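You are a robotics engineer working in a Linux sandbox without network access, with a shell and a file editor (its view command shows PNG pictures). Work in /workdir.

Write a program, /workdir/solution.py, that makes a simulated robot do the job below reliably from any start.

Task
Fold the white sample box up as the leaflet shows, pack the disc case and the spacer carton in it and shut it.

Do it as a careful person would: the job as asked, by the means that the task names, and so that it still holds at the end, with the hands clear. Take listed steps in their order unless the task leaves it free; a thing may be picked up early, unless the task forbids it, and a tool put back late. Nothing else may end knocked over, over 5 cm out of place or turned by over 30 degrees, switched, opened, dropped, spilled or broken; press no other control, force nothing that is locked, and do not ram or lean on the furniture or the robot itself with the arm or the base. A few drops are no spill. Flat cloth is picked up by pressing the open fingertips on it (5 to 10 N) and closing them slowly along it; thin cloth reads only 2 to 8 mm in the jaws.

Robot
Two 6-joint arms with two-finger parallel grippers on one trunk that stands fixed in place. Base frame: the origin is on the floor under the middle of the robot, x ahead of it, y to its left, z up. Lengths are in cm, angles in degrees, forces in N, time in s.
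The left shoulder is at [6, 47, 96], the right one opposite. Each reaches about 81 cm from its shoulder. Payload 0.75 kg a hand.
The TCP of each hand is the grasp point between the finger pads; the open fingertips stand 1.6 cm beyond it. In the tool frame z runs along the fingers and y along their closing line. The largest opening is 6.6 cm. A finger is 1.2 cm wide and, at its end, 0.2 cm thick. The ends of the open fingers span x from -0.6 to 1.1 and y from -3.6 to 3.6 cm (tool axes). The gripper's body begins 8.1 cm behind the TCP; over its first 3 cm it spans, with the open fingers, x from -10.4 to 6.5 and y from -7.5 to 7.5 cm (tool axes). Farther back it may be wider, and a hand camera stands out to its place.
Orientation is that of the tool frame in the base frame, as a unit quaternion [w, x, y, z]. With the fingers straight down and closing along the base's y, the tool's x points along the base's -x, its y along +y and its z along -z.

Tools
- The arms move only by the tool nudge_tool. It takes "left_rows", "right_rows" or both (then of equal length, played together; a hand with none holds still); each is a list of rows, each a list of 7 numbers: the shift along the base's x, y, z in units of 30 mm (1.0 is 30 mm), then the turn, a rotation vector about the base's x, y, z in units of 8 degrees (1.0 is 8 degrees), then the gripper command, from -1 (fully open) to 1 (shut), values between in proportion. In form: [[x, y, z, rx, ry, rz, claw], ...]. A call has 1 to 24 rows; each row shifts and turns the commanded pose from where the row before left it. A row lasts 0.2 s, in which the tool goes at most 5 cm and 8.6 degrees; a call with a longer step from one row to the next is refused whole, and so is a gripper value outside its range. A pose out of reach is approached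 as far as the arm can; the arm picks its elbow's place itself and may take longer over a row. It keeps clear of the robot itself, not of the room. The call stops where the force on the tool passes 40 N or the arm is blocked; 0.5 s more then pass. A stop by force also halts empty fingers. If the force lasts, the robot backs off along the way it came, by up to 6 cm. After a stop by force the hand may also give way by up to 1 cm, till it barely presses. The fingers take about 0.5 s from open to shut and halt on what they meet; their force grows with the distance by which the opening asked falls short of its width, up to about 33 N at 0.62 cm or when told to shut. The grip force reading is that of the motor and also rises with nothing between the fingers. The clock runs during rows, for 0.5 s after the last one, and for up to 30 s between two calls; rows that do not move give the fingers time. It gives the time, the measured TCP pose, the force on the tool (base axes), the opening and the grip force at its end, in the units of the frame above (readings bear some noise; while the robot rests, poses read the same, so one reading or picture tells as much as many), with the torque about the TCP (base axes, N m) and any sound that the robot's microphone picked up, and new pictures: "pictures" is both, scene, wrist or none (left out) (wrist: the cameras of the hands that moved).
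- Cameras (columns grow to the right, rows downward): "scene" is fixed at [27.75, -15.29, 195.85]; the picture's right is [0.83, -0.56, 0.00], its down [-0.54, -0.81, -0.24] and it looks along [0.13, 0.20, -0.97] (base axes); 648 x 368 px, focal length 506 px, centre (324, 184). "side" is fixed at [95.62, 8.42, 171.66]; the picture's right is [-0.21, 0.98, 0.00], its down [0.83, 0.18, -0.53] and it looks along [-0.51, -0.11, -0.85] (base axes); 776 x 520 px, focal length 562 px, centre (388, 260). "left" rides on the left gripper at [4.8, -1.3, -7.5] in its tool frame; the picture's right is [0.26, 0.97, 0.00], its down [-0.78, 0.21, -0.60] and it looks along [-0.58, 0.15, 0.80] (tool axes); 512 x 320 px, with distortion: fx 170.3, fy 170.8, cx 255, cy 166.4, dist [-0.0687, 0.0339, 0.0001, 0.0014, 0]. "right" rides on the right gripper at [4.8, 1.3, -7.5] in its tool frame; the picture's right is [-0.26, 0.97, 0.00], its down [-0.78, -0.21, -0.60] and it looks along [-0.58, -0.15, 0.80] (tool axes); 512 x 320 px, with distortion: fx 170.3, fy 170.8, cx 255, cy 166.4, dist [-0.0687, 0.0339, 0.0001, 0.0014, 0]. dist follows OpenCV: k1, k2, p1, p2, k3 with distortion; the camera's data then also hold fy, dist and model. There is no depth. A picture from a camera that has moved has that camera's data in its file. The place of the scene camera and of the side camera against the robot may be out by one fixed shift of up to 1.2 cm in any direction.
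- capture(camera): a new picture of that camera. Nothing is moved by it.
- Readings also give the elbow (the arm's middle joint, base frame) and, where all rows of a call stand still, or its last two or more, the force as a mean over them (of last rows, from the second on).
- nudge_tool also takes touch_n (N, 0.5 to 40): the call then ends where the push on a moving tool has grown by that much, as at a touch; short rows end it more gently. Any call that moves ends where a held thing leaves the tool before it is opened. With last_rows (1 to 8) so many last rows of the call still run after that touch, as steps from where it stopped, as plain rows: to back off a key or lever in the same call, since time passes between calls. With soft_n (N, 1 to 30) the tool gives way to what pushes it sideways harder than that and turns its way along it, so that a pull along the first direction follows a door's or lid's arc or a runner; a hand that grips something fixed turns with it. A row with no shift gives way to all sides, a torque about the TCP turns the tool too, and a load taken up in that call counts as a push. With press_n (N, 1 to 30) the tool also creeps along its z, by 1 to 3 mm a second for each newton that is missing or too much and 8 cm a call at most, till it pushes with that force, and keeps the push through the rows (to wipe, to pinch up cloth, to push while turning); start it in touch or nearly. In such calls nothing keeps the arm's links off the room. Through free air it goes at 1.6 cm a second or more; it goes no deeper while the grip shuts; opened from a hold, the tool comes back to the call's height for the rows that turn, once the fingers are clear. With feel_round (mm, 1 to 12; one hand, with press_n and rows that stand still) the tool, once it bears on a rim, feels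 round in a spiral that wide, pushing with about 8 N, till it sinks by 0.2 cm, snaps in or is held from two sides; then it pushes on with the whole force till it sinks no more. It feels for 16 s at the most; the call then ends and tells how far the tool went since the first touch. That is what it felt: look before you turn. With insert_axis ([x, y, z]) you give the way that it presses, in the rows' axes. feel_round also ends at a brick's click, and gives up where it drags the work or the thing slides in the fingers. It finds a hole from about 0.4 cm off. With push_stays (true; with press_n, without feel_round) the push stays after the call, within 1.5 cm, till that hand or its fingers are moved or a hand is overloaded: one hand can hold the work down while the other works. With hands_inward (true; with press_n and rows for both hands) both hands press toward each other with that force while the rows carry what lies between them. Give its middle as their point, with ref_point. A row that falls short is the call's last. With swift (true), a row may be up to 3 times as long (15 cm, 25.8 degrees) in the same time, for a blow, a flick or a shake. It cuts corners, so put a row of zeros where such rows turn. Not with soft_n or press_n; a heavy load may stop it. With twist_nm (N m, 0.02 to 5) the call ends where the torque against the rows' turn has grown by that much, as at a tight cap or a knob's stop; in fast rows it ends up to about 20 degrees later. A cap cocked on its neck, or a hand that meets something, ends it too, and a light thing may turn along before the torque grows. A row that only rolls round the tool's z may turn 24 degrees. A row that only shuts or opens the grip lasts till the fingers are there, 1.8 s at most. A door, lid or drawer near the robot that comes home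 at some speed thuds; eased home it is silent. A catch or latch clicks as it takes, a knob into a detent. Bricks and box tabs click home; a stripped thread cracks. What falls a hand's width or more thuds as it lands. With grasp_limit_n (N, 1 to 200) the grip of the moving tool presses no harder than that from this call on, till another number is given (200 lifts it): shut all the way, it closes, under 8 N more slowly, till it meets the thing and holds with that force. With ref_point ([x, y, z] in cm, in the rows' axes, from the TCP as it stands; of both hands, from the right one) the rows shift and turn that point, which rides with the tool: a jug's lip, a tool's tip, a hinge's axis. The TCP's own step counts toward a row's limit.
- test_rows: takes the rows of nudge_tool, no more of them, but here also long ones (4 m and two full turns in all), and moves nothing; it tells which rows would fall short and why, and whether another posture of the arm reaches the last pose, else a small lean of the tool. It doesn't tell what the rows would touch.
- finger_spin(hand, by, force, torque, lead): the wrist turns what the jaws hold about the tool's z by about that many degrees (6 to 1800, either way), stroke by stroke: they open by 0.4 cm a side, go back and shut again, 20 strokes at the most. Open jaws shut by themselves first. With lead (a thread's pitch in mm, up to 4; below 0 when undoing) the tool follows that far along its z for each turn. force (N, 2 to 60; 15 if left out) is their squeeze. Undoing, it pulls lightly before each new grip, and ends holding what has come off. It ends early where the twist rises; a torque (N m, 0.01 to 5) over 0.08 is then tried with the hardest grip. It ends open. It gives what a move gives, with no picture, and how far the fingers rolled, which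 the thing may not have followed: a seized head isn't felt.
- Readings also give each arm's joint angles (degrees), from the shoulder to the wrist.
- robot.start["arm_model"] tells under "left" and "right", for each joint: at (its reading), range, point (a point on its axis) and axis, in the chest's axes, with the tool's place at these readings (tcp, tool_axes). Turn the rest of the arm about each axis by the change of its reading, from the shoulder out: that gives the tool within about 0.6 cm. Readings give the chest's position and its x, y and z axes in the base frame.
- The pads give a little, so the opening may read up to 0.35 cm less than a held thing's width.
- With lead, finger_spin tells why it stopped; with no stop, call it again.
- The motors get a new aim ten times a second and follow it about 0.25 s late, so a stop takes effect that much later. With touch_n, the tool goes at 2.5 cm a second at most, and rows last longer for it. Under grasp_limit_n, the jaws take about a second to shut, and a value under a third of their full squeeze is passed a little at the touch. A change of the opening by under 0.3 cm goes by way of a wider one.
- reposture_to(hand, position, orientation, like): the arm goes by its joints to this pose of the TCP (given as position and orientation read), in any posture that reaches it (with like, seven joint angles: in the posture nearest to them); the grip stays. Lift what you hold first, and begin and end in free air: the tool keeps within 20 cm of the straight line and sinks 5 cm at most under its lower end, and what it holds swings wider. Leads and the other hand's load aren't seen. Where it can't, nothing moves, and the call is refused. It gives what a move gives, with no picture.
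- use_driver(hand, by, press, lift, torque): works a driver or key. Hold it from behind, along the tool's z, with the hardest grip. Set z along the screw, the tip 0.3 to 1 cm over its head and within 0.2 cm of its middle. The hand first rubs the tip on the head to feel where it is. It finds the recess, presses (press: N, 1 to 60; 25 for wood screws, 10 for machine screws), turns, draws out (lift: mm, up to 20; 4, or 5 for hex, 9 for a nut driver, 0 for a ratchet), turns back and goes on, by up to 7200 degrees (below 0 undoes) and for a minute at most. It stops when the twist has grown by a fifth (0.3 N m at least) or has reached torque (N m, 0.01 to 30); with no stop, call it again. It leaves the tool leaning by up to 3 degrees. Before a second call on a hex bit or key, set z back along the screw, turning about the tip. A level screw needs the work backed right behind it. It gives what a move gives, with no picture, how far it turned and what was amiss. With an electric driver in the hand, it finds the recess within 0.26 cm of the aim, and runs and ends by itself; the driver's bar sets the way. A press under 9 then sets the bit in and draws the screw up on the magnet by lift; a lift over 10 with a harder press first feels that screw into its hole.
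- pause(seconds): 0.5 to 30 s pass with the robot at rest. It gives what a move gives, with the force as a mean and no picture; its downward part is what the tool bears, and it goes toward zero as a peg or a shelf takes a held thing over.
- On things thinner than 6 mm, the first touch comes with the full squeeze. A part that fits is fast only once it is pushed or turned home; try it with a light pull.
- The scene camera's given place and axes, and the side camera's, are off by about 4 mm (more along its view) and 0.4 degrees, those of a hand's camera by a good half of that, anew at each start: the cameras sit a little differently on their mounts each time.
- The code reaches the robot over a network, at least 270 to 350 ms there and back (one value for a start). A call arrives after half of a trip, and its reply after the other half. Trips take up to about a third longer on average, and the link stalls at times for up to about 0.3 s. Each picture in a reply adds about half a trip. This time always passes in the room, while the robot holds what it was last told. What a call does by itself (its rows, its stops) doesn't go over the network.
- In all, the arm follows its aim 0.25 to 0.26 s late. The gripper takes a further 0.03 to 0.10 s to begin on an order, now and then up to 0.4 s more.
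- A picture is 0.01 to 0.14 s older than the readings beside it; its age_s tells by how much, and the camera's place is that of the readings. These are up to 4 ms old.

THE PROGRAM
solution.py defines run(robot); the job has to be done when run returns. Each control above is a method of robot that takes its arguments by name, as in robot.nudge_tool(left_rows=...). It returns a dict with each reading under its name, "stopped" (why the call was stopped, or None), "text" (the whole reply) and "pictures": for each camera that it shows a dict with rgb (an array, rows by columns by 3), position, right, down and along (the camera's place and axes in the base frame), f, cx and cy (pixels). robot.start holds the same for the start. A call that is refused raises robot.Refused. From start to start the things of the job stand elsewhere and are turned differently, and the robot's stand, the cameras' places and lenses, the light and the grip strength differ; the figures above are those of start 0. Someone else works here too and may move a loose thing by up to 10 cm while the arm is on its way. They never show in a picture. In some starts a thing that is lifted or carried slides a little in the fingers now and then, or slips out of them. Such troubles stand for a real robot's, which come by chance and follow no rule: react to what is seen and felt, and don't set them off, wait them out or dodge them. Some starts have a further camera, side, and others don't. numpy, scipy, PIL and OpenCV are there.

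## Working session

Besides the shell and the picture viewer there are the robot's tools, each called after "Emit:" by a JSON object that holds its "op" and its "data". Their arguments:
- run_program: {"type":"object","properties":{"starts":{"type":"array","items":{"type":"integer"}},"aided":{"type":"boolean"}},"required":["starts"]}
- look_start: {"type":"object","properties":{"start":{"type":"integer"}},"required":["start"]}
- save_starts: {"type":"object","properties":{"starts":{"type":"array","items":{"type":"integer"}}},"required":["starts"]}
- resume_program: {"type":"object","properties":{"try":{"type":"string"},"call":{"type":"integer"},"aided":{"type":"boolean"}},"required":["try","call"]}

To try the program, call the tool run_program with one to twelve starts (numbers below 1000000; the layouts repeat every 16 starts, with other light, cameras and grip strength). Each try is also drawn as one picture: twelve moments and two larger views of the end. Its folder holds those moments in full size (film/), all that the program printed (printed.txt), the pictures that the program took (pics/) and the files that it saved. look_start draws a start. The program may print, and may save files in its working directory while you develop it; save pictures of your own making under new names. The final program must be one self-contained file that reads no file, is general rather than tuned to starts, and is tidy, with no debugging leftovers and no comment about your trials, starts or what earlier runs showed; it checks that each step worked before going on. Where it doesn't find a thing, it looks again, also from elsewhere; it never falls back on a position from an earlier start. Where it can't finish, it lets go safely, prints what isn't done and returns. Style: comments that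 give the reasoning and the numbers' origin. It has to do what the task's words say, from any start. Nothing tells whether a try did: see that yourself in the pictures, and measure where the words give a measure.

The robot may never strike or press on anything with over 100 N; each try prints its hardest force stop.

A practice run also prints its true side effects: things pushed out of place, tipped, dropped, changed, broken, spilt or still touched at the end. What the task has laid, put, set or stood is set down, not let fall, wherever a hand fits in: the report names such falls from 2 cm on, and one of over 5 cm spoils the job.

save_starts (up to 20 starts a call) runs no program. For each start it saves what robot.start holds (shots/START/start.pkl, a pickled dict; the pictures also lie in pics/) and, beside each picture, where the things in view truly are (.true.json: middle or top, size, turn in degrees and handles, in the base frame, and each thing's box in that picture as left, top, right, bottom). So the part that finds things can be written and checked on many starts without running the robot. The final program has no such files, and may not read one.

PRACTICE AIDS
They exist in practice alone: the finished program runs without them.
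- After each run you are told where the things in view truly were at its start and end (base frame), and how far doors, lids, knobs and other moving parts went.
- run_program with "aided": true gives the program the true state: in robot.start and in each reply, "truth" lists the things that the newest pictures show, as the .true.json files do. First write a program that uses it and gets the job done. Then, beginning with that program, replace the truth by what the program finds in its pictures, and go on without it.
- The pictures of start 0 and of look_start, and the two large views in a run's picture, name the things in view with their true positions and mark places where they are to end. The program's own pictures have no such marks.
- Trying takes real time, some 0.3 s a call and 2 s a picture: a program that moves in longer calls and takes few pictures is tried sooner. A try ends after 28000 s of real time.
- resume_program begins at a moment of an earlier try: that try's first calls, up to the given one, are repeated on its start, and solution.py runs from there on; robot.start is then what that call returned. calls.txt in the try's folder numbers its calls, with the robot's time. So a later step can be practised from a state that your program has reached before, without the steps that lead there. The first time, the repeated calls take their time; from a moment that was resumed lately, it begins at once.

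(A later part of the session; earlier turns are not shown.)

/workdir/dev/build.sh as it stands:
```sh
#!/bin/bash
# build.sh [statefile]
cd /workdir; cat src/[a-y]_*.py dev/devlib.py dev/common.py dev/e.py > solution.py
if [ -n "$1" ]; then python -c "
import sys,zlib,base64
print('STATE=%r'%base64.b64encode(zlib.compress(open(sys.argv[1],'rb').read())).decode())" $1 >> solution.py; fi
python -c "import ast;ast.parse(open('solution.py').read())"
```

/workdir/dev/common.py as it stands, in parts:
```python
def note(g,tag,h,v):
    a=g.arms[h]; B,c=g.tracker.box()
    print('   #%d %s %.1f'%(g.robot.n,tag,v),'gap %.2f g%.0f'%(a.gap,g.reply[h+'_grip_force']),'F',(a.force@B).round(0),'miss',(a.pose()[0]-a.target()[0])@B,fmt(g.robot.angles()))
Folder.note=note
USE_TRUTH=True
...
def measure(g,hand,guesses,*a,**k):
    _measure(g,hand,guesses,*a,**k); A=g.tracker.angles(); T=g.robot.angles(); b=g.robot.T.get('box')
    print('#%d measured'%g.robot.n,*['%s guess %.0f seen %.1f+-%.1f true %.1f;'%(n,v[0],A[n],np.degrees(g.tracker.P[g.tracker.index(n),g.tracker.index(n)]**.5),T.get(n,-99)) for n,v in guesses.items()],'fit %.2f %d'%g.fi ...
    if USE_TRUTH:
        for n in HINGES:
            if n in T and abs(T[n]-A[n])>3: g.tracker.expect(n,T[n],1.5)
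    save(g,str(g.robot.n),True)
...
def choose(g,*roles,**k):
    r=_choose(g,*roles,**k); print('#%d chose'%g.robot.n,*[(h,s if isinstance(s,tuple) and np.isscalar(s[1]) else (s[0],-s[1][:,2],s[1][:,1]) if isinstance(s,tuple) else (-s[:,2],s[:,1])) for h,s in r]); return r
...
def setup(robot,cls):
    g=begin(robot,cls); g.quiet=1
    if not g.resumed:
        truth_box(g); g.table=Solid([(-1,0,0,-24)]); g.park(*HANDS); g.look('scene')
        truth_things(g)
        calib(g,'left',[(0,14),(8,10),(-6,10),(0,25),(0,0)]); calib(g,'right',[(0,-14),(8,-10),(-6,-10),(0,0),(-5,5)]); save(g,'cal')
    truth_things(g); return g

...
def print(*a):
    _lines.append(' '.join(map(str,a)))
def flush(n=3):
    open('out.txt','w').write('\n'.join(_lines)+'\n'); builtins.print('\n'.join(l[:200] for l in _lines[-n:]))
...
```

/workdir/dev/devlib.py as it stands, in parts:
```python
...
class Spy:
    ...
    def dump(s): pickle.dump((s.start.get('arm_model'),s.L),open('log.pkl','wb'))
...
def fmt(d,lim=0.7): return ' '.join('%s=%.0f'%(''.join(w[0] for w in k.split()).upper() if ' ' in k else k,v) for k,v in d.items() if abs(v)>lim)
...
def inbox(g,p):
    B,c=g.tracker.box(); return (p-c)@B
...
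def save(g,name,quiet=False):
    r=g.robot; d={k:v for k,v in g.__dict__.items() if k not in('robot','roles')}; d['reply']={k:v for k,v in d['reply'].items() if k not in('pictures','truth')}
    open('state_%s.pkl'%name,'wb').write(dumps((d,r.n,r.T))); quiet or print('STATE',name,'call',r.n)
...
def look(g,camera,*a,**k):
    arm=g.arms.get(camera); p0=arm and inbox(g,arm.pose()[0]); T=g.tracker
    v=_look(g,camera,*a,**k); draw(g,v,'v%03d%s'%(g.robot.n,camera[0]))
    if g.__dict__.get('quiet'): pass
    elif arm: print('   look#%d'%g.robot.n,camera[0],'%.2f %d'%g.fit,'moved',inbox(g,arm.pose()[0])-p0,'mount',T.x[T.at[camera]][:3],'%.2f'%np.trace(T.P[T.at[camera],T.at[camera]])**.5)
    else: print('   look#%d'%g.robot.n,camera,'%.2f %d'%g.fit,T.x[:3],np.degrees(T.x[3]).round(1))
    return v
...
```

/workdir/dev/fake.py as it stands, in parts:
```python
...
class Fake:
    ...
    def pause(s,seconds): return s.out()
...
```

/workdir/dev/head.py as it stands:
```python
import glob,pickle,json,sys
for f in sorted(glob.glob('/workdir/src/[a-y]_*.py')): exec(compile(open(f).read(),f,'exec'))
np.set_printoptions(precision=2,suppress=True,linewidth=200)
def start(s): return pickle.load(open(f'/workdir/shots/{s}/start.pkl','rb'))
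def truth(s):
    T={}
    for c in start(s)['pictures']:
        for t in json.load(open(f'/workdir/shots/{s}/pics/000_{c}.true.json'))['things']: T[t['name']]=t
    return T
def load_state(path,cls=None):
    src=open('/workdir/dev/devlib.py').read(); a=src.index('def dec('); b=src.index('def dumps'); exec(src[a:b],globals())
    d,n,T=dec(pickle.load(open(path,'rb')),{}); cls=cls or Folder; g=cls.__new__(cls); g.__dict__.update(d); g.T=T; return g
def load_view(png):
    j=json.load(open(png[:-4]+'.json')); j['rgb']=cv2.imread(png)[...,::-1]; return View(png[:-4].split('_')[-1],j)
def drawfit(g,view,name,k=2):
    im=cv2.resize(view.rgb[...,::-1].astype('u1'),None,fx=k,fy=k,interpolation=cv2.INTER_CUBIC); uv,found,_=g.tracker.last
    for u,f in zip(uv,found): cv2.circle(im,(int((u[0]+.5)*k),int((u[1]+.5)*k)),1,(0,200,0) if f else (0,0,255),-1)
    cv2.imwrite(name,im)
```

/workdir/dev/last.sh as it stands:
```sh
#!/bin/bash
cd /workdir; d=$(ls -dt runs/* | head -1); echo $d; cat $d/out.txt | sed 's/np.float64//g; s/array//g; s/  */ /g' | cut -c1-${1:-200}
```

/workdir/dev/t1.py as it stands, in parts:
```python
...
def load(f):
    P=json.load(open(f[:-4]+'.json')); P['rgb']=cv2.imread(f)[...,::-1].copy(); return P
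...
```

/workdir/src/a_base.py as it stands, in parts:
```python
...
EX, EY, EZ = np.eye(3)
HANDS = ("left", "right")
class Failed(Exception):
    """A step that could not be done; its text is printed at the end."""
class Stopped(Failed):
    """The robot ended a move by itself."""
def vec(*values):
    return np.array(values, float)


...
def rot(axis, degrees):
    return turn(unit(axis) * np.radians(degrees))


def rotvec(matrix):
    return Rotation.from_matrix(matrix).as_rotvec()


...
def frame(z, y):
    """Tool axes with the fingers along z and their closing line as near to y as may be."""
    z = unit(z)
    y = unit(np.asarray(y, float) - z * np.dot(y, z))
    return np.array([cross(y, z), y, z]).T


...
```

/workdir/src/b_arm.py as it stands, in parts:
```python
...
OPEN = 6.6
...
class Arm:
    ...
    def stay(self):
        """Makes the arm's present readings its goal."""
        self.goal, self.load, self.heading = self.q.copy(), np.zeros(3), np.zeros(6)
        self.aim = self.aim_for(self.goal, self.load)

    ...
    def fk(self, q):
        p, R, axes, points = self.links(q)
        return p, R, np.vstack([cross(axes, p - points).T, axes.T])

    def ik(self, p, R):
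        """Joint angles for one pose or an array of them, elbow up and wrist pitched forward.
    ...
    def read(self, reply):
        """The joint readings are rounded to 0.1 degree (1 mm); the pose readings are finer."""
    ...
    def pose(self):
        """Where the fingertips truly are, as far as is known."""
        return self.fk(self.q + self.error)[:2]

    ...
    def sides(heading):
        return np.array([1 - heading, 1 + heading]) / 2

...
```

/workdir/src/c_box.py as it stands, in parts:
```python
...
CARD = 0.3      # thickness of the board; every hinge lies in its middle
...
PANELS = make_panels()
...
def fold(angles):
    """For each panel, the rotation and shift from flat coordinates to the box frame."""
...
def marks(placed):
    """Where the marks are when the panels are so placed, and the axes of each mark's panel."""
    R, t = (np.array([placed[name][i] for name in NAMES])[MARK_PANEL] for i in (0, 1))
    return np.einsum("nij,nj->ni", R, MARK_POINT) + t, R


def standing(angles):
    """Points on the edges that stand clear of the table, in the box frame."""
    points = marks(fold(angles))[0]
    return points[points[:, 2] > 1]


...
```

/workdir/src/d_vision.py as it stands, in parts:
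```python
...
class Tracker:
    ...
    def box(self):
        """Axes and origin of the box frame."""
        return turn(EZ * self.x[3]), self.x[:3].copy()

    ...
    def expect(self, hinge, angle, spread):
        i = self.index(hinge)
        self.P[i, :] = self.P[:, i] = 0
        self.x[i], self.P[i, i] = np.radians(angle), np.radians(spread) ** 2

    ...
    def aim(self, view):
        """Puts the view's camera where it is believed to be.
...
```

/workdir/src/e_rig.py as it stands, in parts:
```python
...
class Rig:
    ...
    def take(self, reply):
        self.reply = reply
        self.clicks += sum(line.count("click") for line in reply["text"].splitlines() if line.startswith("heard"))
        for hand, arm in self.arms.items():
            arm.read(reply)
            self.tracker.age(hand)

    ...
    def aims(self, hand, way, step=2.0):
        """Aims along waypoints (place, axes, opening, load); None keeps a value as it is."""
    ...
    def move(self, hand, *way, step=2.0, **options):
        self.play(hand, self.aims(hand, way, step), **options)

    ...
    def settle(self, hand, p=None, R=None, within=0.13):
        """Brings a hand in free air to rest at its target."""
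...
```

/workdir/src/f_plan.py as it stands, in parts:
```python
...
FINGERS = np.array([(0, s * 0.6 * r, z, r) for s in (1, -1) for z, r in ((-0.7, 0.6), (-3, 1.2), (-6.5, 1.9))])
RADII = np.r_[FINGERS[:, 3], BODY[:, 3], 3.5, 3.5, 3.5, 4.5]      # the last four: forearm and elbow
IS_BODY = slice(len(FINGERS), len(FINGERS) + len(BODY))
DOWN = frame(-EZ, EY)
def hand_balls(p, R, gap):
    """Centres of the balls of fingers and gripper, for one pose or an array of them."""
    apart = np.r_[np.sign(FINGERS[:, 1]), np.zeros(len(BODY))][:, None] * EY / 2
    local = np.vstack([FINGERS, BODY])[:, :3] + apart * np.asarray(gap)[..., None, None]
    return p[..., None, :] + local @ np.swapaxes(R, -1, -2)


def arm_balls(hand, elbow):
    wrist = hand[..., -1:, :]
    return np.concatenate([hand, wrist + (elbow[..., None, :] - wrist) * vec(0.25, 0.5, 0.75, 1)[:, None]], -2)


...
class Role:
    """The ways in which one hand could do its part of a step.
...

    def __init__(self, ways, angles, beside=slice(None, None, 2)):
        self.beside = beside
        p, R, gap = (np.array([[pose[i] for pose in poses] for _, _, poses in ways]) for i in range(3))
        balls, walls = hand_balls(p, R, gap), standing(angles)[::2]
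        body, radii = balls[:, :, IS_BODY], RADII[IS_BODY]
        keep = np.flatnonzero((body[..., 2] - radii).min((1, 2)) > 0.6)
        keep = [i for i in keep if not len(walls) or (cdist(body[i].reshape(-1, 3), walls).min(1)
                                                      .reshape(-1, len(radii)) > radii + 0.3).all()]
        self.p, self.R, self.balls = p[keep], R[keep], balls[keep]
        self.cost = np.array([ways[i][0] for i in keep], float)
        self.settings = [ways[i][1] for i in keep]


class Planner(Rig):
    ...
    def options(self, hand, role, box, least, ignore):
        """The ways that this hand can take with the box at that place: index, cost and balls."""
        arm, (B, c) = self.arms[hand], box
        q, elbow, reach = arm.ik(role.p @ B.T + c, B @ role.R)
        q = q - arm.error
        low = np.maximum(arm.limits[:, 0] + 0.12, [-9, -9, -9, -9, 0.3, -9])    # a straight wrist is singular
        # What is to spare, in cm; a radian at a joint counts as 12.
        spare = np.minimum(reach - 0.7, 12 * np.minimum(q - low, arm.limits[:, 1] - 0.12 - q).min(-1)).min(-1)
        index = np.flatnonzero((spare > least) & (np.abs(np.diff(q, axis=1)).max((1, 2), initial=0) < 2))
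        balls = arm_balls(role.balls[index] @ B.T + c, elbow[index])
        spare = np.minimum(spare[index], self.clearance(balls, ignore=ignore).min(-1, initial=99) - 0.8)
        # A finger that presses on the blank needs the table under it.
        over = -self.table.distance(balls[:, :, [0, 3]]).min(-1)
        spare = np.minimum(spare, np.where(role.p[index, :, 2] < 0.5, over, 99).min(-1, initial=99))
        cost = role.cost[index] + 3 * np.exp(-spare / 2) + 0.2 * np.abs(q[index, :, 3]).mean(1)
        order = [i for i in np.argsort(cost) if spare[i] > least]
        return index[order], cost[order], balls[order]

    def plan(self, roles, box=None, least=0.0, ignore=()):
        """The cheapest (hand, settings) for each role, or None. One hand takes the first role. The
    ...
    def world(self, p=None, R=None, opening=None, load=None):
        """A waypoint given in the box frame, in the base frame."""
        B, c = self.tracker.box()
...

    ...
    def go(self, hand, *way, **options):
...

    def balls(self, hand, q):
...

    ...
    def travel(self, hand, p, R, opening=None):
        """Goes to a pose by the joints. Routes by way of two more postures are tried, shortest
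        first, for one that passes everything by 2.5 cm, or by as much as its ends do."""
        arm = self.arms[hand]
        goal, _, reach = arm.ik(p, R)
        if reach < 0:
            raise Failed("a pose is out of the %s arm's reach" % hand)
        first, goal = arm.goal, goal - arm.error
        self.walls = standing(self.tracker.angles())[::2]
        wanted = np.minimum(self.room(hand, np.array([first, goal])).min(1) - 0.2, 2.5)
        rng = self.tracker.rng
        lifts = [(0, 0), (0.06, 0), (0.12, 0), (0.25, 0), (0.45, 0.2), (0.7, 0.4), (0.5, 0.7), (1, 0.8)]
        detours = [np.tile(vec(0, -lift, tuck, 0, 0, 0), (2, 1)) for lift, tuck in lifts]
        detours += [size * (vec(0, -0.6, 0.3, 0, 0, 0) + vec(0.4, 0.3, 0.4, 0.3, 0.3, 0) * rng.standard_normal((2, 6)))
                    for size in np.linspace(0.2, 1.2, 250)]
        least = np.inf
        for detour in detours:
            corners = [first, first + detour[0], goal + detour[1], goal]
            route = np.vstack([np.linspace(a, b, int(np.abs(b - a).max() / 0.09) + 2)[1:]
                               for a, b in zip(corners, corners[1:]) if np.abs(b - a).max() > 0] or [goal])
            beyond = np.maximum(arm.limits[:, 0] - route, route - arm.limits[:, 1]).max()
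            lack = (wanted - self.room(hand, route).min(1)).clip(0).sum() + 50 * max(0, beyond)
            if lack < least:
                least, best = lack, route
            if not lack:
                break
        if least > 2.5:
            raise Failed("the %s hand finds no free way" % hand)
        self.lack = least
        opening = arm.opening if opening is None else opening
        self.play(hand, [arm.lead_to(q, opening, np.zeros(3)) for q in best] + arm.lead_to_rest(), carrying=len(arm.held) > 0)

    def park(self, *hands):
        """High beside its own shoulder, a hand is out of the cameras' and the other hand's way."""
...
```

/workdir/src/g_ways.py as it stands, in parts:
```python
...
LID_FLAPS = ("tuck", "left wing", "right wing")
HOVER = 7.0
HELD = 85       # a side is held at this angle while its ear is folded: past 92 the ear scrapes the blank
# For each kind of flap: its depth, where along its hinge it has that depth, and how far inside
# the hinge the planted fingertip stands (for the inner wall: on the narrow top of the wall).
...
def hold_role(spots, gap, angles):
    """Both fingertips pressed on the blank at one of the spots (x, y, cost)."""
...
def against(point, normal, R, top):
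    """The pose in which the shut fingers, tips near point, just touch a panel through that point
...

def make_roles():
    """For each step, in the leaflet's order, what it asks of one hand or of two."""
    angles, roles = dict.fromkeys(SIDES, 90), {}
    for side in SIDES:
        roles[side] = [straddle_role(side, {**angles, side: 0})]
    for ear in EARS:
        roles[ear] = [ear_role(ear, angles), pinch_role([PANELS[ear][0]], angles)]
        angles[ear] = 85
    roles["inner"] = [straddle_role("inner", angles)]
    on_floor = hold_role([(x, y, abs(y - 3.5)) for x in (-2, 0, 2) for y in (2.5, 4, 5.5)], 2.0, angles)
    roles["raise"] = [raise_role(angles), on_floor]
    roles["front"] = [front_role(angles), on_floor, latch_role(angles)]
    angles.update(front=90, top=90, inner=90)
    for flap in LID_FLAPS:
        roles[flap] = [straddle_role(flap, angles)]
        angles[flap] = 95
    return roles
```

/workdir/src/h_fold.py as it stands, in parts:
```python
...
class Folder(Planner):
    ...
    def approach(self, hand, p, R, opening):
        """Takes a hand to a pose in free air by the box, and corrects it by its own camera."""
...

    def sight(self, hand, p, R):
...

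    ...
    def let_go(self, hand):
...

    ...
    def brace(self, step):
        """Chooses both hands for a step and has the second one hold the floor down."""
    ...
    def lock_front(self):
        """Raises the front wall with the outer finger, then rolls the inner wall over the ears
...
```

```bash
cd /workdir; cat > dev/t9.py <<'E'
exec(open('/workdir/dev/head.py').read())
g=load_state('runs/053_start5/state_618.pkl'); m,L=pickle.load(open('runs/053_start5/log.pkl','rb'))
l={l['n']:l for l in L}; a=g.arms['left']
for n in range(649,657):
    a.read(l[n]['r']); aim=l[n+1]['arms']['left']['aim']; p,R=a.fk(a.q)[:2]
    print(n,np.degrees(a.q).round(),np.degrees(a.ik(*aim[:2])[0]).round(),p-aim[0],np.degrees(rotvec(R@aim[1].T)),np.degrees(l[n]['arms']['left']['goal']).round())
print(np.degrees(a.limits).T, np.degrees(np.arctan2(a.upper[0],a.upper[2])))
E
python dev/t9.py
```

```text
649 [ 48.  43.  86.  16.  36. 122.] [ 48.  44.  86.  15.  36. 122.] [ 0.2  -0.63  0.7 ] [-1.07 -0.47  0.11] [ 48.  44.  86.  16.  36. 122.]
650 [ 48.  34.  84.  14.  44. 126.] [ 48.  34.  85.  14.  44. 126.] [ 0.3  -0.7   0.56] [-0.98 -0.79  0.33] [ 48.  36.  85.  13.  44. 126.]
651 [ 66.  42.  42. -15.  70.  19.] [ 67.  36.  55. -20.  62.  24.] [ 0.42 -0.8   0.64] [ 1.28  3.35 -0.45] [ 74.  56.  45. -31.  68. -11.]
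652 [ 73.  59.  20. -28.  82. -19.] [ 73.  55.  44. -31.  68. -11.] [ 0.6  -1.63  8.66] [-4.09 -0.01  0.96] [ 74.  56.  45. -31.  68. -11.]
653 [ 73.  58.  31. -29.  76. -15.] [ 73.  55.  44. -31.  68. -11.] [ 0.19 -1.16  3.95] [-1.57  0.54  1.33] [ 74.  56.  45. -31.  68. -11.]
654 [ 73.  58.  29. -30.  77. -15.] [ 73.  55.  44. -31.  68. -11.] [ 0.4  -1.41  4.97] [-2.62 -0.25  1.82] [ 74.  56.  45. -31.  68. -11.]
655 [ 73.  57.  45. -31.  68. -11.] [ 73.  55.  44. -31.  68. -11.] [-0.38  0.51 -2.84] [ 2.36  1.23 -0.01] [ 74.  56.  45. -31.  68. -11.]
656 [ 73.  56.  47. -32.  66. -10.] [ 73.  55.  46. -32.  67. -11.] [-0.17  0.58 -2.22] [1.95 0.49 0.09] [ 74.  56.  45. -31.  68. -11.]
[[-175. -104.    2. -175. -105. -175.]
 [ 175.   70.  178.  175.  126.  175.]] 11.227869171586576
```

```bash
cd /workdir; python - <<'E'
def sub(f,a,b,n=1):
    s=open(f).read(); assert a in s,(f,a); open(f,'w').write(s.replace(a,b,n))
f='src/f_plan.py'
sub(f,'3.5, 3.5, 3.5, 4.5]      # the last four: forearm and elbow','[3.8] * 6, 4.5]      # the last seven: forearm and elbow')
sub(f,'vec(0.25, 0.5, 0.75, 1)[:, None]','np.arange(1, 8)[:, None] / 7')
sub(f,'''first, for one that passes everything by 2.5 cm, or by as much as its ends do."""''','''first, for one that passes everything by 2.5 cm, or near its ends by as much as they do."""''')
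sub(f,'''        wanted = np.minimum(self.room(hand, np.array([first, goal])).min(1) - 0.2, 2.5)
''','''        ends = self.room(hand, np.array([first, goal])) - 0.4
''')
sub(f,'''            lack = (wanted - self.room(hand, route).min(1)).clip(0).sum() + 50 * max(0, beyond)
''','''            wanted = np.minimum(*(ends[:, [i]] + 5 * np.abs(route - q).max(1) for i, q in enumerate((first, goal)))).clip(None, 2.5)
            lack = (wanted - self.room(hand, route)).max(1).clip(0).sum() + 50 * max(0, beyond)
''')
sub(f,'if least > 2.5:','if least > 3:')
E
cat > dev/t9.py <<'E'
exec(open('/workdir/dev/head.py').read())
import time
g=load_state('runs/053_start5/state_618.pkl'); m,L=pickle.load(open('runs/053_start5/log.pkl','rb'))
for a in g.arms.values(): a.held=np.zeros((0,3))
l={l['n']:l for l in L}
for n in range(649,659):
    for h in HANDS: g.arms[h].read(l[n]['r'])
    b={h:g.balls(h,g.arms[h].q) for h in HANDS}
    d=cdist(b['left'],b['right'])-RADII[:,None]-RADII; i=np.unravel_index(d.argmin(),d.shape); print(n,'%.1f'%d.min(),*i,end=' | ')
p,R=g.arms['left'].pose()
for h in HANDS: g.arms[h].read(l[650]['r']); g.arms[h].stay()
for k,v in dict(front=90,top=55,inner=124).items(): g.tracker.expect(k,v,1)
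def play(h,aims,**k):
    print(len(aims)); B,c=g.tracker.box(); print(np.array([(a[0]-c)@B for a in aims[::4]]))
r0=g.room
def room(h,route):
    r=r0(h,route); global last; last=r; return r
g.room=room
g.play=play; t=time.time(); g.travel('left',p,R); print(g.lack,time.time()-t,last[1])
g.roles=make_roles(); print(g.plan(g.roles['front']))
E
python dev/t9.py
```

```text
649 3.6 11 6 | 650 4.0 11 6 | 651 2.5 0 14 | 652 -1.4 9 18 | 653 -0.1 9 17 | 654 -0.8 9 17 | 655 2.5 1 11 | 656 2.3 1 11 | 657 2.3 1 11 | 658 2.2 1 11 | 36
[[ -4.42   2.12  12.42]
 [-13.32   3.89  13.61]
 [-13.59  -1.16  15.95]
 [-14.53  -5.98  18.49]
 [-16.09 -10.45  21.22]
 [-18.22 -14.48  24.13]
 [-20.87 -17.99  27.2 ]
 [-23.96 -20.86  30.39]
 [-12.81 -15.73  16.56]]
0.0 0.12048625946044922 [ 4.25  6.44  9.17 11.84 11.36 10.74 10.12  9.58  9.08  8.64  8.34  8.22  8.03  7.19  6.61  5.88  5.54  5.12  5.02  4.85  4.96  5.01  5.29  5.55  5.55  5.75  5.84  5.73  5.43  5.15  4.81  3.06  1.38
 -0.71]
[('right', (0, 10, 1)), ('left', (array([-2.  ,  4.  ,  0.45]), array([[-0.  , -1.  , -0.  ],
       [-0.95,  0.  , -0.31],
       [ 0.31,  0.  , -0.95]]), 2.0)), ('left', (array([-7. , -8.7,  5.5]), array([[ 0.  ,  0.88,  0.47],
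       [ 1.  ,  0.  ,  0.  ],
       [ 0.  ,  0.47, -0.88]])))]
```

```bash
cd /workdir; python - <<'E'
def sub(f,a,b,n=1):
    s=open(f).read(); assert a in s,(f,a); open(f,'w').write(s.replace(a,b,n))
sub('src/c_box.py','''    """Points on the edges that stand clear of the table, in the box frame."""
    points = marks(fold(angles))[0]
''','''    """Points on the edges that stand clear of the table and all over the lid, in the box frame."""
    placed = fold(angles)
    R, t = placed["lid"]
    points = np.vstack([marks(placed)[0], np.mgrid[-7:8:2, 16:31:2, 0:1].reshape(3, -1).T @ R.T + t])
''')
sub('src/f_plan.py','''    def __init__(self, ways, angles, beside=slice(None, None, 2)):
        self.beside = beside
''','''    def __init__(self, ways, angles, beside=slice(None, None, 2), hands=HANDS):
        self.beside, self.hands = beside, hands
''')
sub('src/f_plan.py','''        index = np.flatnonzero((spare > least) & (''','''        index = np.flatnonzero((hand in role.hands) & (spare > least) & (''')
sub('src/g_ways.py','def make_roles():','''def lid_angles(total):
    """Lifted by its far end, the lid bends mostly at the foot of the back wall."""
    return {"back": 0.85 * total, "lid": 0.15 * total}


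def lid_pinch(settings, total, lift=0.0):
    """The fingers on a wing of the lid when that has risen by total. The hand follows only part
    of the turn; the wing swivels between the pads."""
    wing, first, last, flip = settings
    M, t = fold({**lid_angles(total), wing: 90})[wing]
    R = rot(EX, first + (last - first) * total / LID_UP) @ frame(-EZ, flip * EX)
    return M @ vec(10.9 * PANELS[wing][2][0], 24.5, CARD / 2) + t + lift * M[:, 0] * PANELS[wing][2][0], R


def lift_role(angles):
    return Role([(abs(first) / 30 + abs(last - 25) / 20, s, [(*lid_pinch(s, *at), 3) for at in ((0, 5), (0, 0), (40, 0), (45, 4), (LID_UP, 0))])
                 for wing in LID_FLAPS[1:] for first in (0, -15, 15) for last in (15, 25, 35) for flip in (1, -1)
                 for s in [(wing, first, last, flip)]], angles)


def lid_push(settings, total, back=0.0):
    """The shut fingers behind the lid when that has turned by total, or so far back from there.

    While the lid overhangs, their flank pushes its end. Then their tips slide down to 6 cm from
    its hinge, which brings the back wall upright before the wings enter, and out again."""
    x, R = settings
    M, t = fold({"back": min(total, 90), "lid": max(total - 90, 0)})["lid"]
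    if total < 88:
        end = M @ vec(x, 31.6, 0) + t
        p = against(end - 3 * EZ, EY, R, end[2])[0] + back * EY
    else:
        along = np.interp(total, (90, 104, 114, 132, 150, 168, 180), (14, 9, 6.2, 6.2, 8, 12, 15))
        p = M @ vec(x, 14.27 + along, -back - np.abs(M[:, 2] @ R) @ (0.48, 0.24, 0)) + t
    return p, R, 0.0


def shut_role(angles):
    ways = []
    for x in (0, -4):
        for lean in (22, 32):
            for side in (0, -15):
                for yaw in (0, 90, 180):    # the gripper's long side is never turned to the lid
                    s = x, rot(EX, -lean) @ rot(EY, side) @ rot(EZ, -yaw) @ DOWN
                    ways.append((abs(x) / 8 + abs(side) / 15, s, [lid_push(s, *at) for at in ((35, 3), (60, 0), (90, 0), (130, 0), (180, 0))]))
    return Role(ways, angles)


def grasp_pose(settings, lift=0.0):
    """The fingers across the middle of a thing that lies along x. The hand may lean only about
    the closing line, since both pads have to reach down its sides."""
    lean, spin = settings
    R = rot(EZ, spin) @ DOWN @ rot(EY, lean)
    return (0.75 + 0.48 * abs(R[2, 0]) + lift) * EZ, R


def grasp_role(leans, angles, spot=np.zeros(3), lift=4.0, hands=HANDS):
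    return Role([(abs(lean) / 15, s, [(spot + p, R, OPEN) for p, R in (grasp_pose(s, lift), grasp_pose(s))])
                 for lean in leans for spin in (0, 180) for s in [(lean, spin)]], angles, hands=hands)


def make_roles():''')
sub('src/g_ways.py','''        angles[flap] = 95
''','''        angles[flap] = 95
    roles["back"] = [lift_role(angles), hold_role([(x, y, abs(y + 2) / 3) for x in (-3, 0, 3) for y in (-4, -2, 0)], 2.0, angles)]
    roles["lid"] = [shut_role(angles)]
''')
sub('src/g_ways.py','HOVER = 7.0\n','HOVER = 7.0\nLID_UP = 82     # how far the back wall and the lid are raised before packing; they sink back to about 45\n')
E
cat > src/i_pack.py <<'E'

# ---------------------------------------------------------------- packing

class Item:
    """A block to be packed: its size, its spot on the box's floor, and its axes and middle."""

    def __init__(self, name, size, spot):
        self.name, self.size, self.spot = name, vec(*size), vec(0, spot, CARD)
        self.R, self.c = np.eye(3), None

    def corners(self):
        return (np.mgrid[-1:2:2, -1:2:2, -1:2:2].reshape(3, -1).T * self.size / 2) @ self.R.T + self.c

    def ground(self):
        """Level axes along it, and the point under its middle."""
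        return rot(EZ, np.degrees(np.arctan2(self.R[1, 0], self.R[0, 0]))), self.c - self.size[2] / 2 * EZ


def make_items():
    """Side by side across the box, they leave room for the fingers, the wings and the tuck."""
    return [Item("disc case", (12.8, 5.4, 2.3), 3.5), Item("spacer carton", (11.5, 5.0, 2.2), -3.0)]


LEANS = (0, 10, -10, 18, -18, 25, -25, 30)


class Packer(Folder):
    """The steps that fill the box and shut it."""

    def raise_back(self):
        hand, settings = self.brace("back")
        self.approach(hand, *lid_pinch(settings, 0, 5), 3.5)
        self.go(hand, lid_pinch(settings, 0), (None, None, 0), (), (), (), grasp_limit_n=14)
        self.note("pinched", hand, 0)
        if not 0.05 < self.arms[hand].gap < 0.6:
            raise Stopped("the fingers missed the %s" % settings[0])
        for totals in np.split(np.linspace(0, LID_UP, 18), 3):
            self.go(hand, *(lid_pinch(settings, total) for total in totals), step=1)
            self.note("lid", hand, totals[-1])
        self.take(self.robot.pause(seconds=3))
        self.go(hand, *(lid_pinch(settings, total) for total in np.linspace(LID_UP, 44, 7)), (None, None, 3), (), lid_pinch(settings, 44, 5), step=1.5)
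        self.measure(hand, {"back": (40, 8), "lid": (2, 5)}, 0.3)
        self.let_go(HANDS[hand == "left"])

    def grasps(self, item, hand, leans):
        """For each lean with which this hand reaches the item, the cost and the settings."""
        role, found = grasp_role(leans, {}), {}
        for index, cost, _ in zip(*self.options(hand, role, item.ground(), 0, [item.name])):
            found.setdefault(role.settings[index][0], (cost, role.settings[index]))
        return found

    def pick(self, hand, item, settings):
        arm = self.arms[hand]

        def pose(lift):
            (B, c), (p, R) = item.ground(), grasp_pose(settings, lift)
            return B @ p + c, B @ R

        self.travel(hand, *pose(4), OPEN)
        for lift in (4, 2.3):
            self.settle(hand, *pose(lift))
            self.locate(item, self.look(hand))
        self.settle(hand, *pose(2.3))
        self.move(hand, pose(0), step=0.7)
        self.note("down", hand, 0)
        self.move(hand, (None, None, item.size[1] - 1), (), (), (), (), grasp_limit_n=25)
        self.note("gripped", hand, 0)
        if abs(arm.gap - item.size[1]) > 0.5:
            raise Stopped("the fingers missed the %s" % item.name)
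        p, R = arm.pose()
        arm.held = (item.corners() - p) @ R
        del self.solids[item.name]
        self.move(hand, pose(3), step=1, carrying=True)
        self.locate(item, self.look(hand))

    def place(self, hand, item, settings):
        arm = self.arms[hand]

        def pose(lift):
            p, R = grasp_pose(settings, lift)
            return p + item.spot, R

        self.travel(hand, *self.world(*pose(6.3))[:2])
        self.sight(hand, *pose(6.3))
        self.go(hand, pose(0.7), step=1, carrying=True)
        self.go(hand, pose(0), (None, None, None, -5 * EZ), step=0.3)
        self.note("set", hand, 0)
        self.go(hand, (None, None, item.size[1] + 0.8, 0 * EZ), (), (), pose(3), pose(HOVER), step=1.2)
        arm.held = np.zeros((0, 3))
        self.locate(item, self.look(hand))

    def pack(self, item):
        options = {hand: self.grasps(item, hand, LEANS) for hand in HANDS}
        hand = min(HANDS, key=lambda h: min(options[h].values(), default=(np.inf,))[0])
        if not options[hand]:
            raise Failed("no hand reaches the %s" % item.name)
        self.roles[item.name] = [grasp_role(options[hand], self.tracker.angles(), item.spot, 6.3, [hand])]
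        (hand, settings), = self.choose(item.name)
        self.pick(hand, item, options[hand][settings[0]][1])
        self.place(hand, item, settings)

    def shut(self):
        (hand, settings), = self.choose("lid")
        angles = self.tracker.angles()
        total = angles["back"] + angles["lid"]
        p, R, _ = lid_push(settings, total, 2.5)
        self.approach(hand, p, R, 0)
        for totals in np.array_split(np.linspace(total, 180, 45), 15):
            self.go(hand, *(lid_push(settings, t) for t in totals), step=1.2)
            self.note("shut", hand, totals[-1])
        self.go(hand, (None, None, None, -15 * EZ), (), (), step=0.3)
        self.note("pressed", hand, 0)
        self.let_go(hand)
        self.measure(hand, {"back": (90, 3), "lid": (90, 8)}, 0.6)
E
cat >> dev/common.py <<'E'
def locate(g,item,view):
    t=g.robot.T[item.name]; print('   #%d item'%g.robot.n,item.name,t['centre'],t['yaw'],t['tilt'],'in box',inbox(g,vec(*t['centre'])))
    b=g.robot.T['box']; off=np.r_[g.tracker.x[:2]-b['centre'][:2],g.tracker.x[2]-74]
    item.c=vec(*t['centre'])+off; item.R=rot(EZ,t['yaw']+np.degrees(g.tracker.x[3])-b['yaw'])
if not hasattr(Packer,'locate'): Packer.locate=locate
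E
cat > dev/e.py <<'E'
def run(robot):
    g=setup(robot,Packer)
    try:
        g.todo=['front','back','lid']
        for i in range(2):
            if g.lock_front(): break
        else: raise Failed('lock')
        g.todo.remove('front'); save(g,'front')
        g.raise_back(); g.todo.remove('back'); save(g,'back')
        for it in make_items():
            g.locate(it,None); g.pack(it)
        save(g,'packed')
        g.shut(); g.park(*HANDS); g.look('scene'); print(g.robot.angles())
    except Failed as e: print('FAILED',e)
    finally: g.robot.dump(); flush(1)
E
cat > dev/t9.py <<'E'
exec(open('/workdir/dev/head.py').read())
g=load_state('runs/053_start5/state_right_wing.pkl',Packer); g.roles=make_roles()
for k in ('front','back','lid'): print(k,[len(r.cost) for r in g.roles[k]],g.plan(g.roles[k]))
for it in make_items():
    t=g.T[it.name]; it.c=vec(*t['centre']); it.R=rot(EZ,t['yaw'])
    o={h:g.grasps(it,h,LEANS) for h in HANDS}; print(o)
    print(g.plan([grasp_role(o['right'],{**g.tracker.angles(),'back':45},it.spot,6.3,['right'])]))
s=g.plan(g.roles['lid'])[0][1]
print(np.array([lid_push(s,t)[0] for t in (45,70,85,87.9,88,90,100,114,150,180)]).T)
E
python dev/t9.py 2>&1 | tr -s ' \n' ' ' | sed 's/np.float64//g; s/array//g'
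```

```text
front [10, 411, 96] [('right', (0, 10, 1)), ('left', (([-2. , 4. , 0.45]), ([[-0. , -1. , -0. ], [-0.95, 0. , -0.31], [ 0.31, 0. , -0.95]]), 2.0)), ('left', (([-7. , -8.7 , 5.58]), ([[ 0. , 0.88, 0.47], [ 0.97, 0.12, -0.23], [-0.26, 0.45, -0.85]])))] back [36, 422] [('left', ('left wing', 0, 25, -1)), ('right', (([ 0. , -2. , 0.45]), ([[ 0. , 1. , 0. ], [ 0.95, -0. , 0.31], [ 0.31, 0. , -0.95]]), 2.0))] lid [24] [('left', (0, ([[-0. , 1. , 0. ], [ 0.85, 0. , -0.53], [-0.53, -0. , -0.85]])))] {'left': {}, 'right': {0: ((0.5709991342045043), (0, 180)), 10: ((1.1095627534944281), (10, 180)), -10: ((1.1103207594361313), (-10, 0)), 18: ((1.715089809279386), (18, 180)), -18: ((1.7161837074610506), (-18, 0)), 25: ((2.241424228606118), (25, 180)), -25: ((2.2426536675398165), (-25, 0)), 30: ((2.4948112696151963), (30, 0))}} [('right', (18, 180))] {'left': {}, 'right': {-18: ((3.0070608288978966), (-18, 180)), -10: ((3.4315346837270932), (-10, 180))}} [('right', (-10, 0))] [[ 0. 0. 0. 0. 0. 0. 0. 0. 0. 0. ] [25.54 17.38 11.66 10.53 10.38 9.71 7.84 7.01 2.31 -5.85] [12.92 18.19 19.5 19.58 19.24 19.27 15.63 11.1 9.41 5.67]] 
```

```bash
cd /workdir; sed -i "s/for yaw in (0, 90, 180):    # the gripper's long side is never turned to the lid/for yaw in (0, 90, 180, 270):/" src/g_ways.py; dev/build.sh runs/053_start5/state_right_wing.pkl
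```

```text
(no output)
```

Emit:
{"op": "resume_program", "data": {"try": "runs/053_start5", "call": 954, "aided": true}}

```text
start 5: the program ran to its end; ended at 2490 s after 160 calls; force stops 1, the hardest at 40 N; side effects: none; picture: runs/054_start5/film.png
truly, at the start (base frame, cm): white sample box middle [38.2, -2.6, 74.1], turned -1.0 degrees; disc case middle [33.4, -30.8, 75.1], turned -81.0 degrees; white sample box inside top [38.2, -2.4, 74.3], turned -1.0 degrees; spacer carton middle [51.9, -30.3, 75.1], turned -156.0 degrees; white sample box inner wall middle [38.0, -20.0, 74.1], turned to -0.0 degrees (shut 90.0, open 0.0); white sample box wall top middle [38.0, -17.2, 74.1], turned to -0.0 degrees (shut 90.0, open 0.0); white sample box left back ear middle [26.6, 9.2, 74.1], turned to 0.0 degrees (shut 90.0, open 0.0); white sample box left side middle [26.5, -2.4, 74.1], turned to 0.0 degrees (shut 90.0, open 0.0); white sample box front wall middle [38.1, -14.3, 74.1], turned to -0.0 degrees (shut 90.0, open 0.0); white sample box back wall middle [38.3, 9.2, 74.1], turned to -0.0 degrees (shut 90.0, open 0.0); white sample box right front ear middle [49.8, -14.4, 74.1], turned to -0.0 degrees (shut 90.0, open 0.0); white sample box left lid wing middle [27.7, 20.8, 74.1], turned to 0.0 degrees (shut 90.0, open 0.0); white sample box left front ear middle [26.4, -14.2, 74.1], turned to -0.0 degrees (shut 90.0, open 0.0); white sample box lid middle [38.4, 20.4, 74.1], turned to 0.0 degrees (shut 90.0, open 0.0); white sample box right back ear middle [50.0, 9.0, 74.1], turned to 0.0 degrees (shut 90.0, open 0.0); white sample box right side middle [49.9, -2.7, 74.1], turned to 0.0 degrees (shut 90.0, open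 0.0)
truly, at the end (base frame, cm): white sample box middle [41.8, -17.2, 74.1], turned 5.0 degrees; disc case middle [41.8, -12.7, 75.4], turned 4.0 degrees; white sample box inside top [41.8, -17.0, 74.3], turned 5.0 degrees; spacer carton middle [42.7, -19.6, 75.4], turned -176.0 degrees; white sample box left front ear middle [36.4, -26.5, 76.7], turned to 89.6 degrees (shut 90.0, open 0.0); white sample box wall top middle [42.6, -26.0, 79.3], turned to 83.8 degrees (shut 90.0, open 0.0); white sample box front wall middle [42.6, -26.3, 76.7], turned to 89.5 degrees (shut 90.0, open 0.0); white sample box inner wall middle [42.5, -25.6, 76.8], turned to 95.4 degrees (shut 90.0, open 0.0); white sample box lid flap middle [39.7, 8.2, 89.0], turned to 103.2 degrees (shut 90.0, open 0.0); white sample box left side middle [32.7, -17.9, 76.7], turned to 90.6 degrees (shut 90.0, open 0.0); white sample box right front ear middle [48.7, -25.5, 76.7], turned to 89.6 degrees (shut 90.0, open 0.0); white sample box left back ear middle [34.9, -9.0, 76.7], turned to 92.0 degrees (shut 90.0, open 0.0); white sample box left lid wing middle [31.5, 1.3, 84.2], turned to 89.3 degrees (shut 90.0, open 0.0); white sample box right side middle [50.9, -16.4, 76.7], turned to 90.1 degrees (shut 90.0, open 0.0); white sample box lid middle [40.2, 2.9, 82.4], turned to 1.3 degrees (shut 90.0, open 0.0)
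truly, parts that move: white sample box inner wall turns from 90 (shut) to 0 (open) degrees: -0 at the start, -0 to 139.5 on the way, 95.4 at the end; white sample box wall top turns from 90 (shut) to 0 (open) degrees: -0 at the start, -0 to 84.5 on the way, 83.8 at the end; white sample box left back ear turns from 90 (shut) to 0 (open) degrees: 0 at the start, 0 to 92.7 on the way, 92 at the end; white sample box left side turns from 90 (shut) to 0 (open) degrees: 0 at the start, 0 to 90.8 on the way, 90.6 at the end; white sample box front wall turns from 90 (shut) to 0 (open) degrees: -0 at the start, -0 to 90.6 on the way, 89.5 at the end; white sample box back wall turns from 90 (shut) to 0 (open) degrees: -0 at the start, -1 to 90.5 on the way, 78.1 at the end; white sample box right front ear turns from 90 (shut) to 0 (open) degrees: -0 at the start, -0 to 90.1 on the way, 89.6 at the end; white sample box left lid wing turns from 90 (shut) to 0 (open) degrees: 0 at the start, 0 to 156.4 on the way, 89.3 at the end
{'inner': 95.4, 'top': 83.8, 'left back ear': 92.0, 'left side': 90.6, 'front': 89.5, 'back': 78.1, 'right front ear': 89.6, 'left wing': 89.3, 'left front ear': 89.6, 'lid': 1.3, 'right back ear': 88
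```

```bash
cd /workdir; dev/last.sh 170 | sed -E 's/ (LBE|LS|RFE|LFE|RBE|RS)=[0-9]+//g' | grep -v "push\|chose" | cut -c1-170
```

```text
runs/054_start5
 #971 beside 0.0 gap 6.60 g0 F [ 1. -1. -1.] miss [ 0.24 -0.24 0.12] inner=85 top=36 front=50 LW=93 tuck=103 RW=90
 #972 lift 70.0 gap 6.60 g0 F [-0. 0. -2.] miss [ 0.28 -0.19 0.23] inner=85 top=36 front=68 LW=93 tuck=103 RW=90
 #986 stopped in row 2 (right hand): the held thing left the tool; the commanded pose is now the measured one
 #991 squeezed 0.0 gap 0.81 g24 F [-2. -1. -0.] miss [0.01 0.15 0.41] inner=121 top=58 front=90 LW=93 tuck=103 RW=90
 #1005 open 1.4 gap 1.33 g0 F [-1. -1. 1.] miss [-0.13 0.24 0.38] inner=107 top=68 front=90 LW=93 tuck=103 RW=90
 #1006 squeezed 0.0 gap 0.83 g33 F [-3. -0. -2.] miss [-0.15 0.17 0.18] inner=111 top=69 front=90 LW=93 tuck=103 RW=90
 #1007 pressed 27.0 gap 0.00 g22 F [ 5. -7. 32.] miss [-0.08 0.05 -0.15] inner=111 top=69 front=90 LW=93 tuck=103 RW=90
 #1008 heard: click, click
 #1008 open 1.4 gap 1.31 g0 F [1. 1. 0.] miss [-0.19 0.19 0.18] inner=96 top=84 front=90 LW=93 tuck=103 RW=90
#1011 measured fit 0.71 20 box off [-0.32 0.54] 1.2
STATE front call 1011
 #1031 pinched 0.0 gap 0.23 g14 F [ 0. 2. -3.] miss [-0.07 0.28 -0.4 ] inner=95 top=84 front=90 LW=90 tuck=103 RW=90
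 #1032 lid 24.1 gap 0.23 g14 F [ 0. 0. -1.] miss [-0.1 -0.09 -0.15] inner=95 top=84 front=90 LW=90 lid=8 tuck=103 RW=90
 #1033 lid 53.1 gap 0.23 g14 F [-0. 0. -3.] miss [-0.15 -0.06 -0.32] inner=95 top=84 front=90 LW=90 lid=8 tuck=103 RW=90
 #1034 lid 82.0 gap 0.23 g14 F [-3. 7. -0.] miss [-0.11 0.29 -0.17] inner=95 top=84 front=90 back=83 LW=90 lid=-9 tuck=103 RW=90
#1037 measured back guess 40 seen 30.7+-2.6 true 32.0; lid guess 2 seen 3.0+-4.1 true -0.7; fit 0.68 21 box off [-0.41 0.5 ] 2.5
STATE back call 1038
 #1038 item disc case [33.4, -30.8, 75.1] -81.0 0 in box [ -9.96 -29.36 1.02]
 #1044 item disc case [33.4, -30.8, 75.1] -81.0 0 in box [ -9.96 -29.36 1.02]
 #1048 item disc case [33.4, -30.8, 75.1] -81.0 0 in box [ -9.96 -29.36 1.02]
 #1049 down 0.0 gap 6.60 g0 F [0. 0. 0.] miss [-0.03 -0.01 -0.14] inner=95 top=84 front=90 back=32 LW=89 tuck=103 RW=90
 #1050 gripped 0.0 gap 5.34 g23 F [ 0. -1. 0.] miss [-0.05 -0. -0.12] inner=95 top=84 front=90 back=32 LW=89 tuck=103 RW=90
 #1052 item disc case [32.7, -30.9, 78.2] -79.0 0 in box [-10.67 -29.38 4.12]
 #1059 set 0.0 gap 5.34 g22 F [3. 4. 4.] miss [ 0.05 -0.13 -0.2 ] inner=95 top=84 front=90 back=32 LW=89 tuck=103 RW=90
 #1061 item disc case [40.3, 2.5, 75.4] 5.0 0 in box [0.47 2.82 1.31]
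 #1061 item spacer carton [51.9, -30.3, 75.1] -156.0 0 in box [ 8.55 -31.02 1.01]
 #1068 item spacer carton [51.9, -30.3, 75.1] -156.0 0 in box [ 8.55 -31.02 1.01]
 #1072 item spacer carton [51.9, -30.3, 75.1] -156.0 0 in box [ 8.55 -31.02 1.01]
 #1073 down 0.0 gap 6.60 g0 F [-0. 1. -1.] miss [-0.08 0.02 -0.23] inner=95 top=84 front=90 back=32 LW=89 tuck=103 RW=90
 #1074 gripped 0.0 gap 4.95 g23 F [ 1. 0. -0.] miss [ 0.04 -0.02 -0.18] inner=95 top=84 front=90 back=32 LW=89 tuck=103 RW=90
 #1076 item spacer carton [52.0, -30.2, 78.3] -157.0 0 in box [ 8.66 -30.93 4.21]
 #1084 set 0.0 gap 4.95 g22 F [3. 3. 3.] miss [ 0.04 0.04 -0.32] inner=95 top=84 front=90 back=32 LW=89 tuck=103 RW=90
 #1086 item spacer carton [41.3, -3.8, 75.4] -177.0 0 in box [ 0.83 -3.5 1.32]
STATE packed call 1086
 #1094 shut 39.1 gap 0.00 g19 F [ 0. -0. 0.] miss [ 0.24 -0.01 0.17] inner=95 top=84 front=90 back=37 LW=89 tuck=103 RW=90
 #1095 shut 49.2 gap 0.00 g19 F [0. 0. 2.] miss [ 0.36 -0. 0.32] inner=95 top=84 front=90 back=46 LW=89 lid=1 tuck=103 RW=90
 #1096 shut 59.2 gap 0.00 g19 F [-1. -0. 0.] miss [0.2 0.06 0.11] inner=95 top=84 front=90 back=54 LW=89 lid=3 tuck=103 RW=90
 #1097 shut 69.3 gap 0.00 g19 F [ 3. -0. -1.] miss [ 0.13 0.1 -0.25] inner=95 top=84 front=90 back=63 LW=89 lid=4 tuck=103 RW=90
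 #1098 shut 79.4 gap 0.00 g19 F [ 3. -2. -0.] miss [ 0.2 -0.01 -0.21] inner=95 top=84 front=90 back=74 LW=89 lid=5 tuck=103 RW=90
 #1099 shut 89.4 gap 0.00 g20 F [ 1. -1. -1.] miss [ 0.36 0.15 -0.21] inner=95 top=84 front=90 back=84 LW=89 lid=7 tuck=103 RW=90
 #1100 shut 99.5 gap 0.00 g19 F [ 1. -1. 0.] miss [ 0.28 -0. -0.15] inner=95 top=84 front=90 back=90 LW=89 lid=9 tuck=103 RW=90
 #1101 shut 109.5 gap 0.00 g19 F [-0. 2. -1.] miss [ 0.21 0.34 -0.42] inner=95 top=84 front=90 back=90 LW=89 lid=9 tuck=103 RW=90
 #1102 shut 119.6 gap 0.00 g19 F [ 1. 0. -1.] miss [ 0.39 0.17 -0.3 ] inner=95 top=84 front=90 back=90 LW=89 lid=9 tuck=103 RW=90
 #1103 shut 129.7 gap 0.00 g19 F [ 2. -0. -1.] miss [ 0.52 0.18 -0.18] inner=95 top=84 front=90 back=90 LW=89 lid=9 tuck=103 RW=90
 #1104 shut 139.7 gap 0.00 g20 F [-1. 1. -0.] miss [ 0.31 0.27 -0.23] inner=95 top=84 front=90 back=90 LW=89 lid=8 tuck=103 RW=90
 #1105 shut 149.8 gap 0.00 g20 F [ 3. -1. 0.] miss [ 0.42 0.16 -0.12] inner=95 top=84 front=90 back=90 LW=89 lid=8 tuck=103 RW=90
 #1106 shut 159.9 gap 0.00 g19 F [ 1. -2. -1.] miss [ 0.29 0.15 -0.14] inner=95 top=84 front=90 back=90 LW=89 lid=7 tuck=103 RW=90
 #1107 shut 169.9 gap 0.00 g19 F [ 2. -2. -0.] miss [ 0.26 0.22 -0.19] inner=95 top=84 front=90 back=90 LW=89 lid=7 tuck=103 RW=90
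 #1108 shut 180.0 gap 0.00 g19 F [ 2. -2. -1.] miss [ 0.25 0.16 -0.22] inner=95 top=84 front=90 back=83 LW=89 lid=4 tuck=103 RW=90
 #1109 pressed 0.0 gap 0.00 g19 F [ 0. -0. 2.] miss [-0.16 1.37 -2.08] inner=95 top=84 front=90 back=80 LW=89 lid=5 tuck=103 RW=90
#1111 measured back guess 90 seen 90.6+-2.8 true 78.1; lid guess 90 seen 90.0+-8.0 true 6.7; fit 0.76 31 box off [-1.05 16.4 ] -3.3
{'inner': 95.4, 'top': 83.8, 'left back ear': 92.0, 'left side': 90.6, 'front': 89.5, 'back': 78.1, 'right front ear': 89.6, 'left wing': 89.3, 'left front ear': 89.6, 'l
```

```bash
cd /workdir; python - <<'E'
def sub(f,a,b,n=1):
    s=open(f).read(); assert a in s,(f,a); open(f,'w').write(s.replace(a,b,n))
sub('src/g_ways.py','def grasp_pose(','''def steady_role(angles):
    """The shut fingers on top of the front wall, with the gripper outside the lid's sweep."""
    ways = []
    for x in (0, -4, 4):
        for lean in (15, 25, 35):
            for side in (0, -15):
                for yaw in (90, 270):
                    R = rot(EX, lean) @ rot(EY, side) @ rot(EZ, yaw) @ DOWN
                    p = vec(x, -8.9, 5.39 + np.abs(R[2, :2]) @ (0.48, 0.24)) + 0.3 * np.sign(R[1, 0]) * R[:, 0] * [1, 1, 0]
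                    if (np.hypot(*(hand_balls(p, R, 0)[IS_BODY, 1:] - (9.15, 5.27)).T) > RADII[IS_BODY] + 18.3).all():
                        ways.append((abs(x) / 8 + abs(side) / 15 + lean / 40, (p, R, 0.0), [(p + HOVER * EZ, R, 0), (p, R, 0)]))
    return Role(ways, angles)


def grasp_pose(''')
sub('src/g_ways.py','roles["lid"] = [shut_role(angles)]','roles["lid"] = [shut_role(angles), steady_role(angles)]')
sub('src/g_ways.py','''(130, 0), (180, 0))]))
    return Role(ways, angles)''','''(130, 0), (150, 0), (180, 0))]))
    return Role(ways, angles, slice(-1))''')
sub('src/i_pack.py','(hand, settings), = self.choose("lid")','hand, settings = self.brace("lid")\n        holder = HANDS[hand == "left"]')
sub('src/i_pack.py','''            self.note("shut", hand, totals[-1])
''','''            self.note("shut", hand, totals[-1])
            if totals[-1] > 148 and self.arms[holder].load.any():      # from here on the push is mostly downward
                self.let_go(holder)
                self.park(holder)
''')
sub('dev/common.py',"fmt(g.robot.angles()))\nFolder.note","fmt(g.robot.angles()),'box',*[g.robot.T['box'][k] for k in ('centre','tilt')])\nFolder.note")
E
cat > dev/e.py <<'E'
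def run(robot):
    g=setup(robot,Packer)
    try:
        g.todo=['lid']; [g.solids.pop(k,0) for k in ('disc case','spacer carton')]
        g.shut(); g.park(*HANDS); g.look('scene'); g.robot.pause(seconds=10);g.look('scene'); print(fmt(g.robot.angles()))
    except Failed as e: print('FAILED',e)
    finally: g.robot.dump(); flush(1)
E
cat > dev/t9.py <<'E'
exec(open('/workdir/dev/head.py').read())
g=load_state('runs/054_start5/state_packed.pkl',Packer); g.roles=make_roles()
for k in ('lid',): print(k,[len(r.cost) for r in g.roles[k]],g.plan(g.roles[k]))
E
python dev/t9.py 2>&1 | tr -s ' \n' ' ' | sed 's/np.float64//g; s/array//g';  dev/build.sh runs/054_start5/state_packed.pkl; ls runs/054_start5/pics | tail -22 | grep png | tr '\n' ' '
```

```text
lid [32, 24] [('left', (0, ([[ 0. , -1. , 0. ], [-0.85, -0. , -0.53], [ 0.53, 0. , -0.85]]))), ('right', (([ 0. , -8.63, 5.59]), ([[ 0. , 1. , 0. ], [ 0.91, -0. , 0.42], [ 0.42, -0. , -0.91]]), 0.0))] 1131_right.png 1136_right.png 1140_right.png 1147_right.png 1151_right.png 1155_right.png 1161_right.png 1165_right.png 1172_left.png 1191_left.png 1194_scene.png 
```

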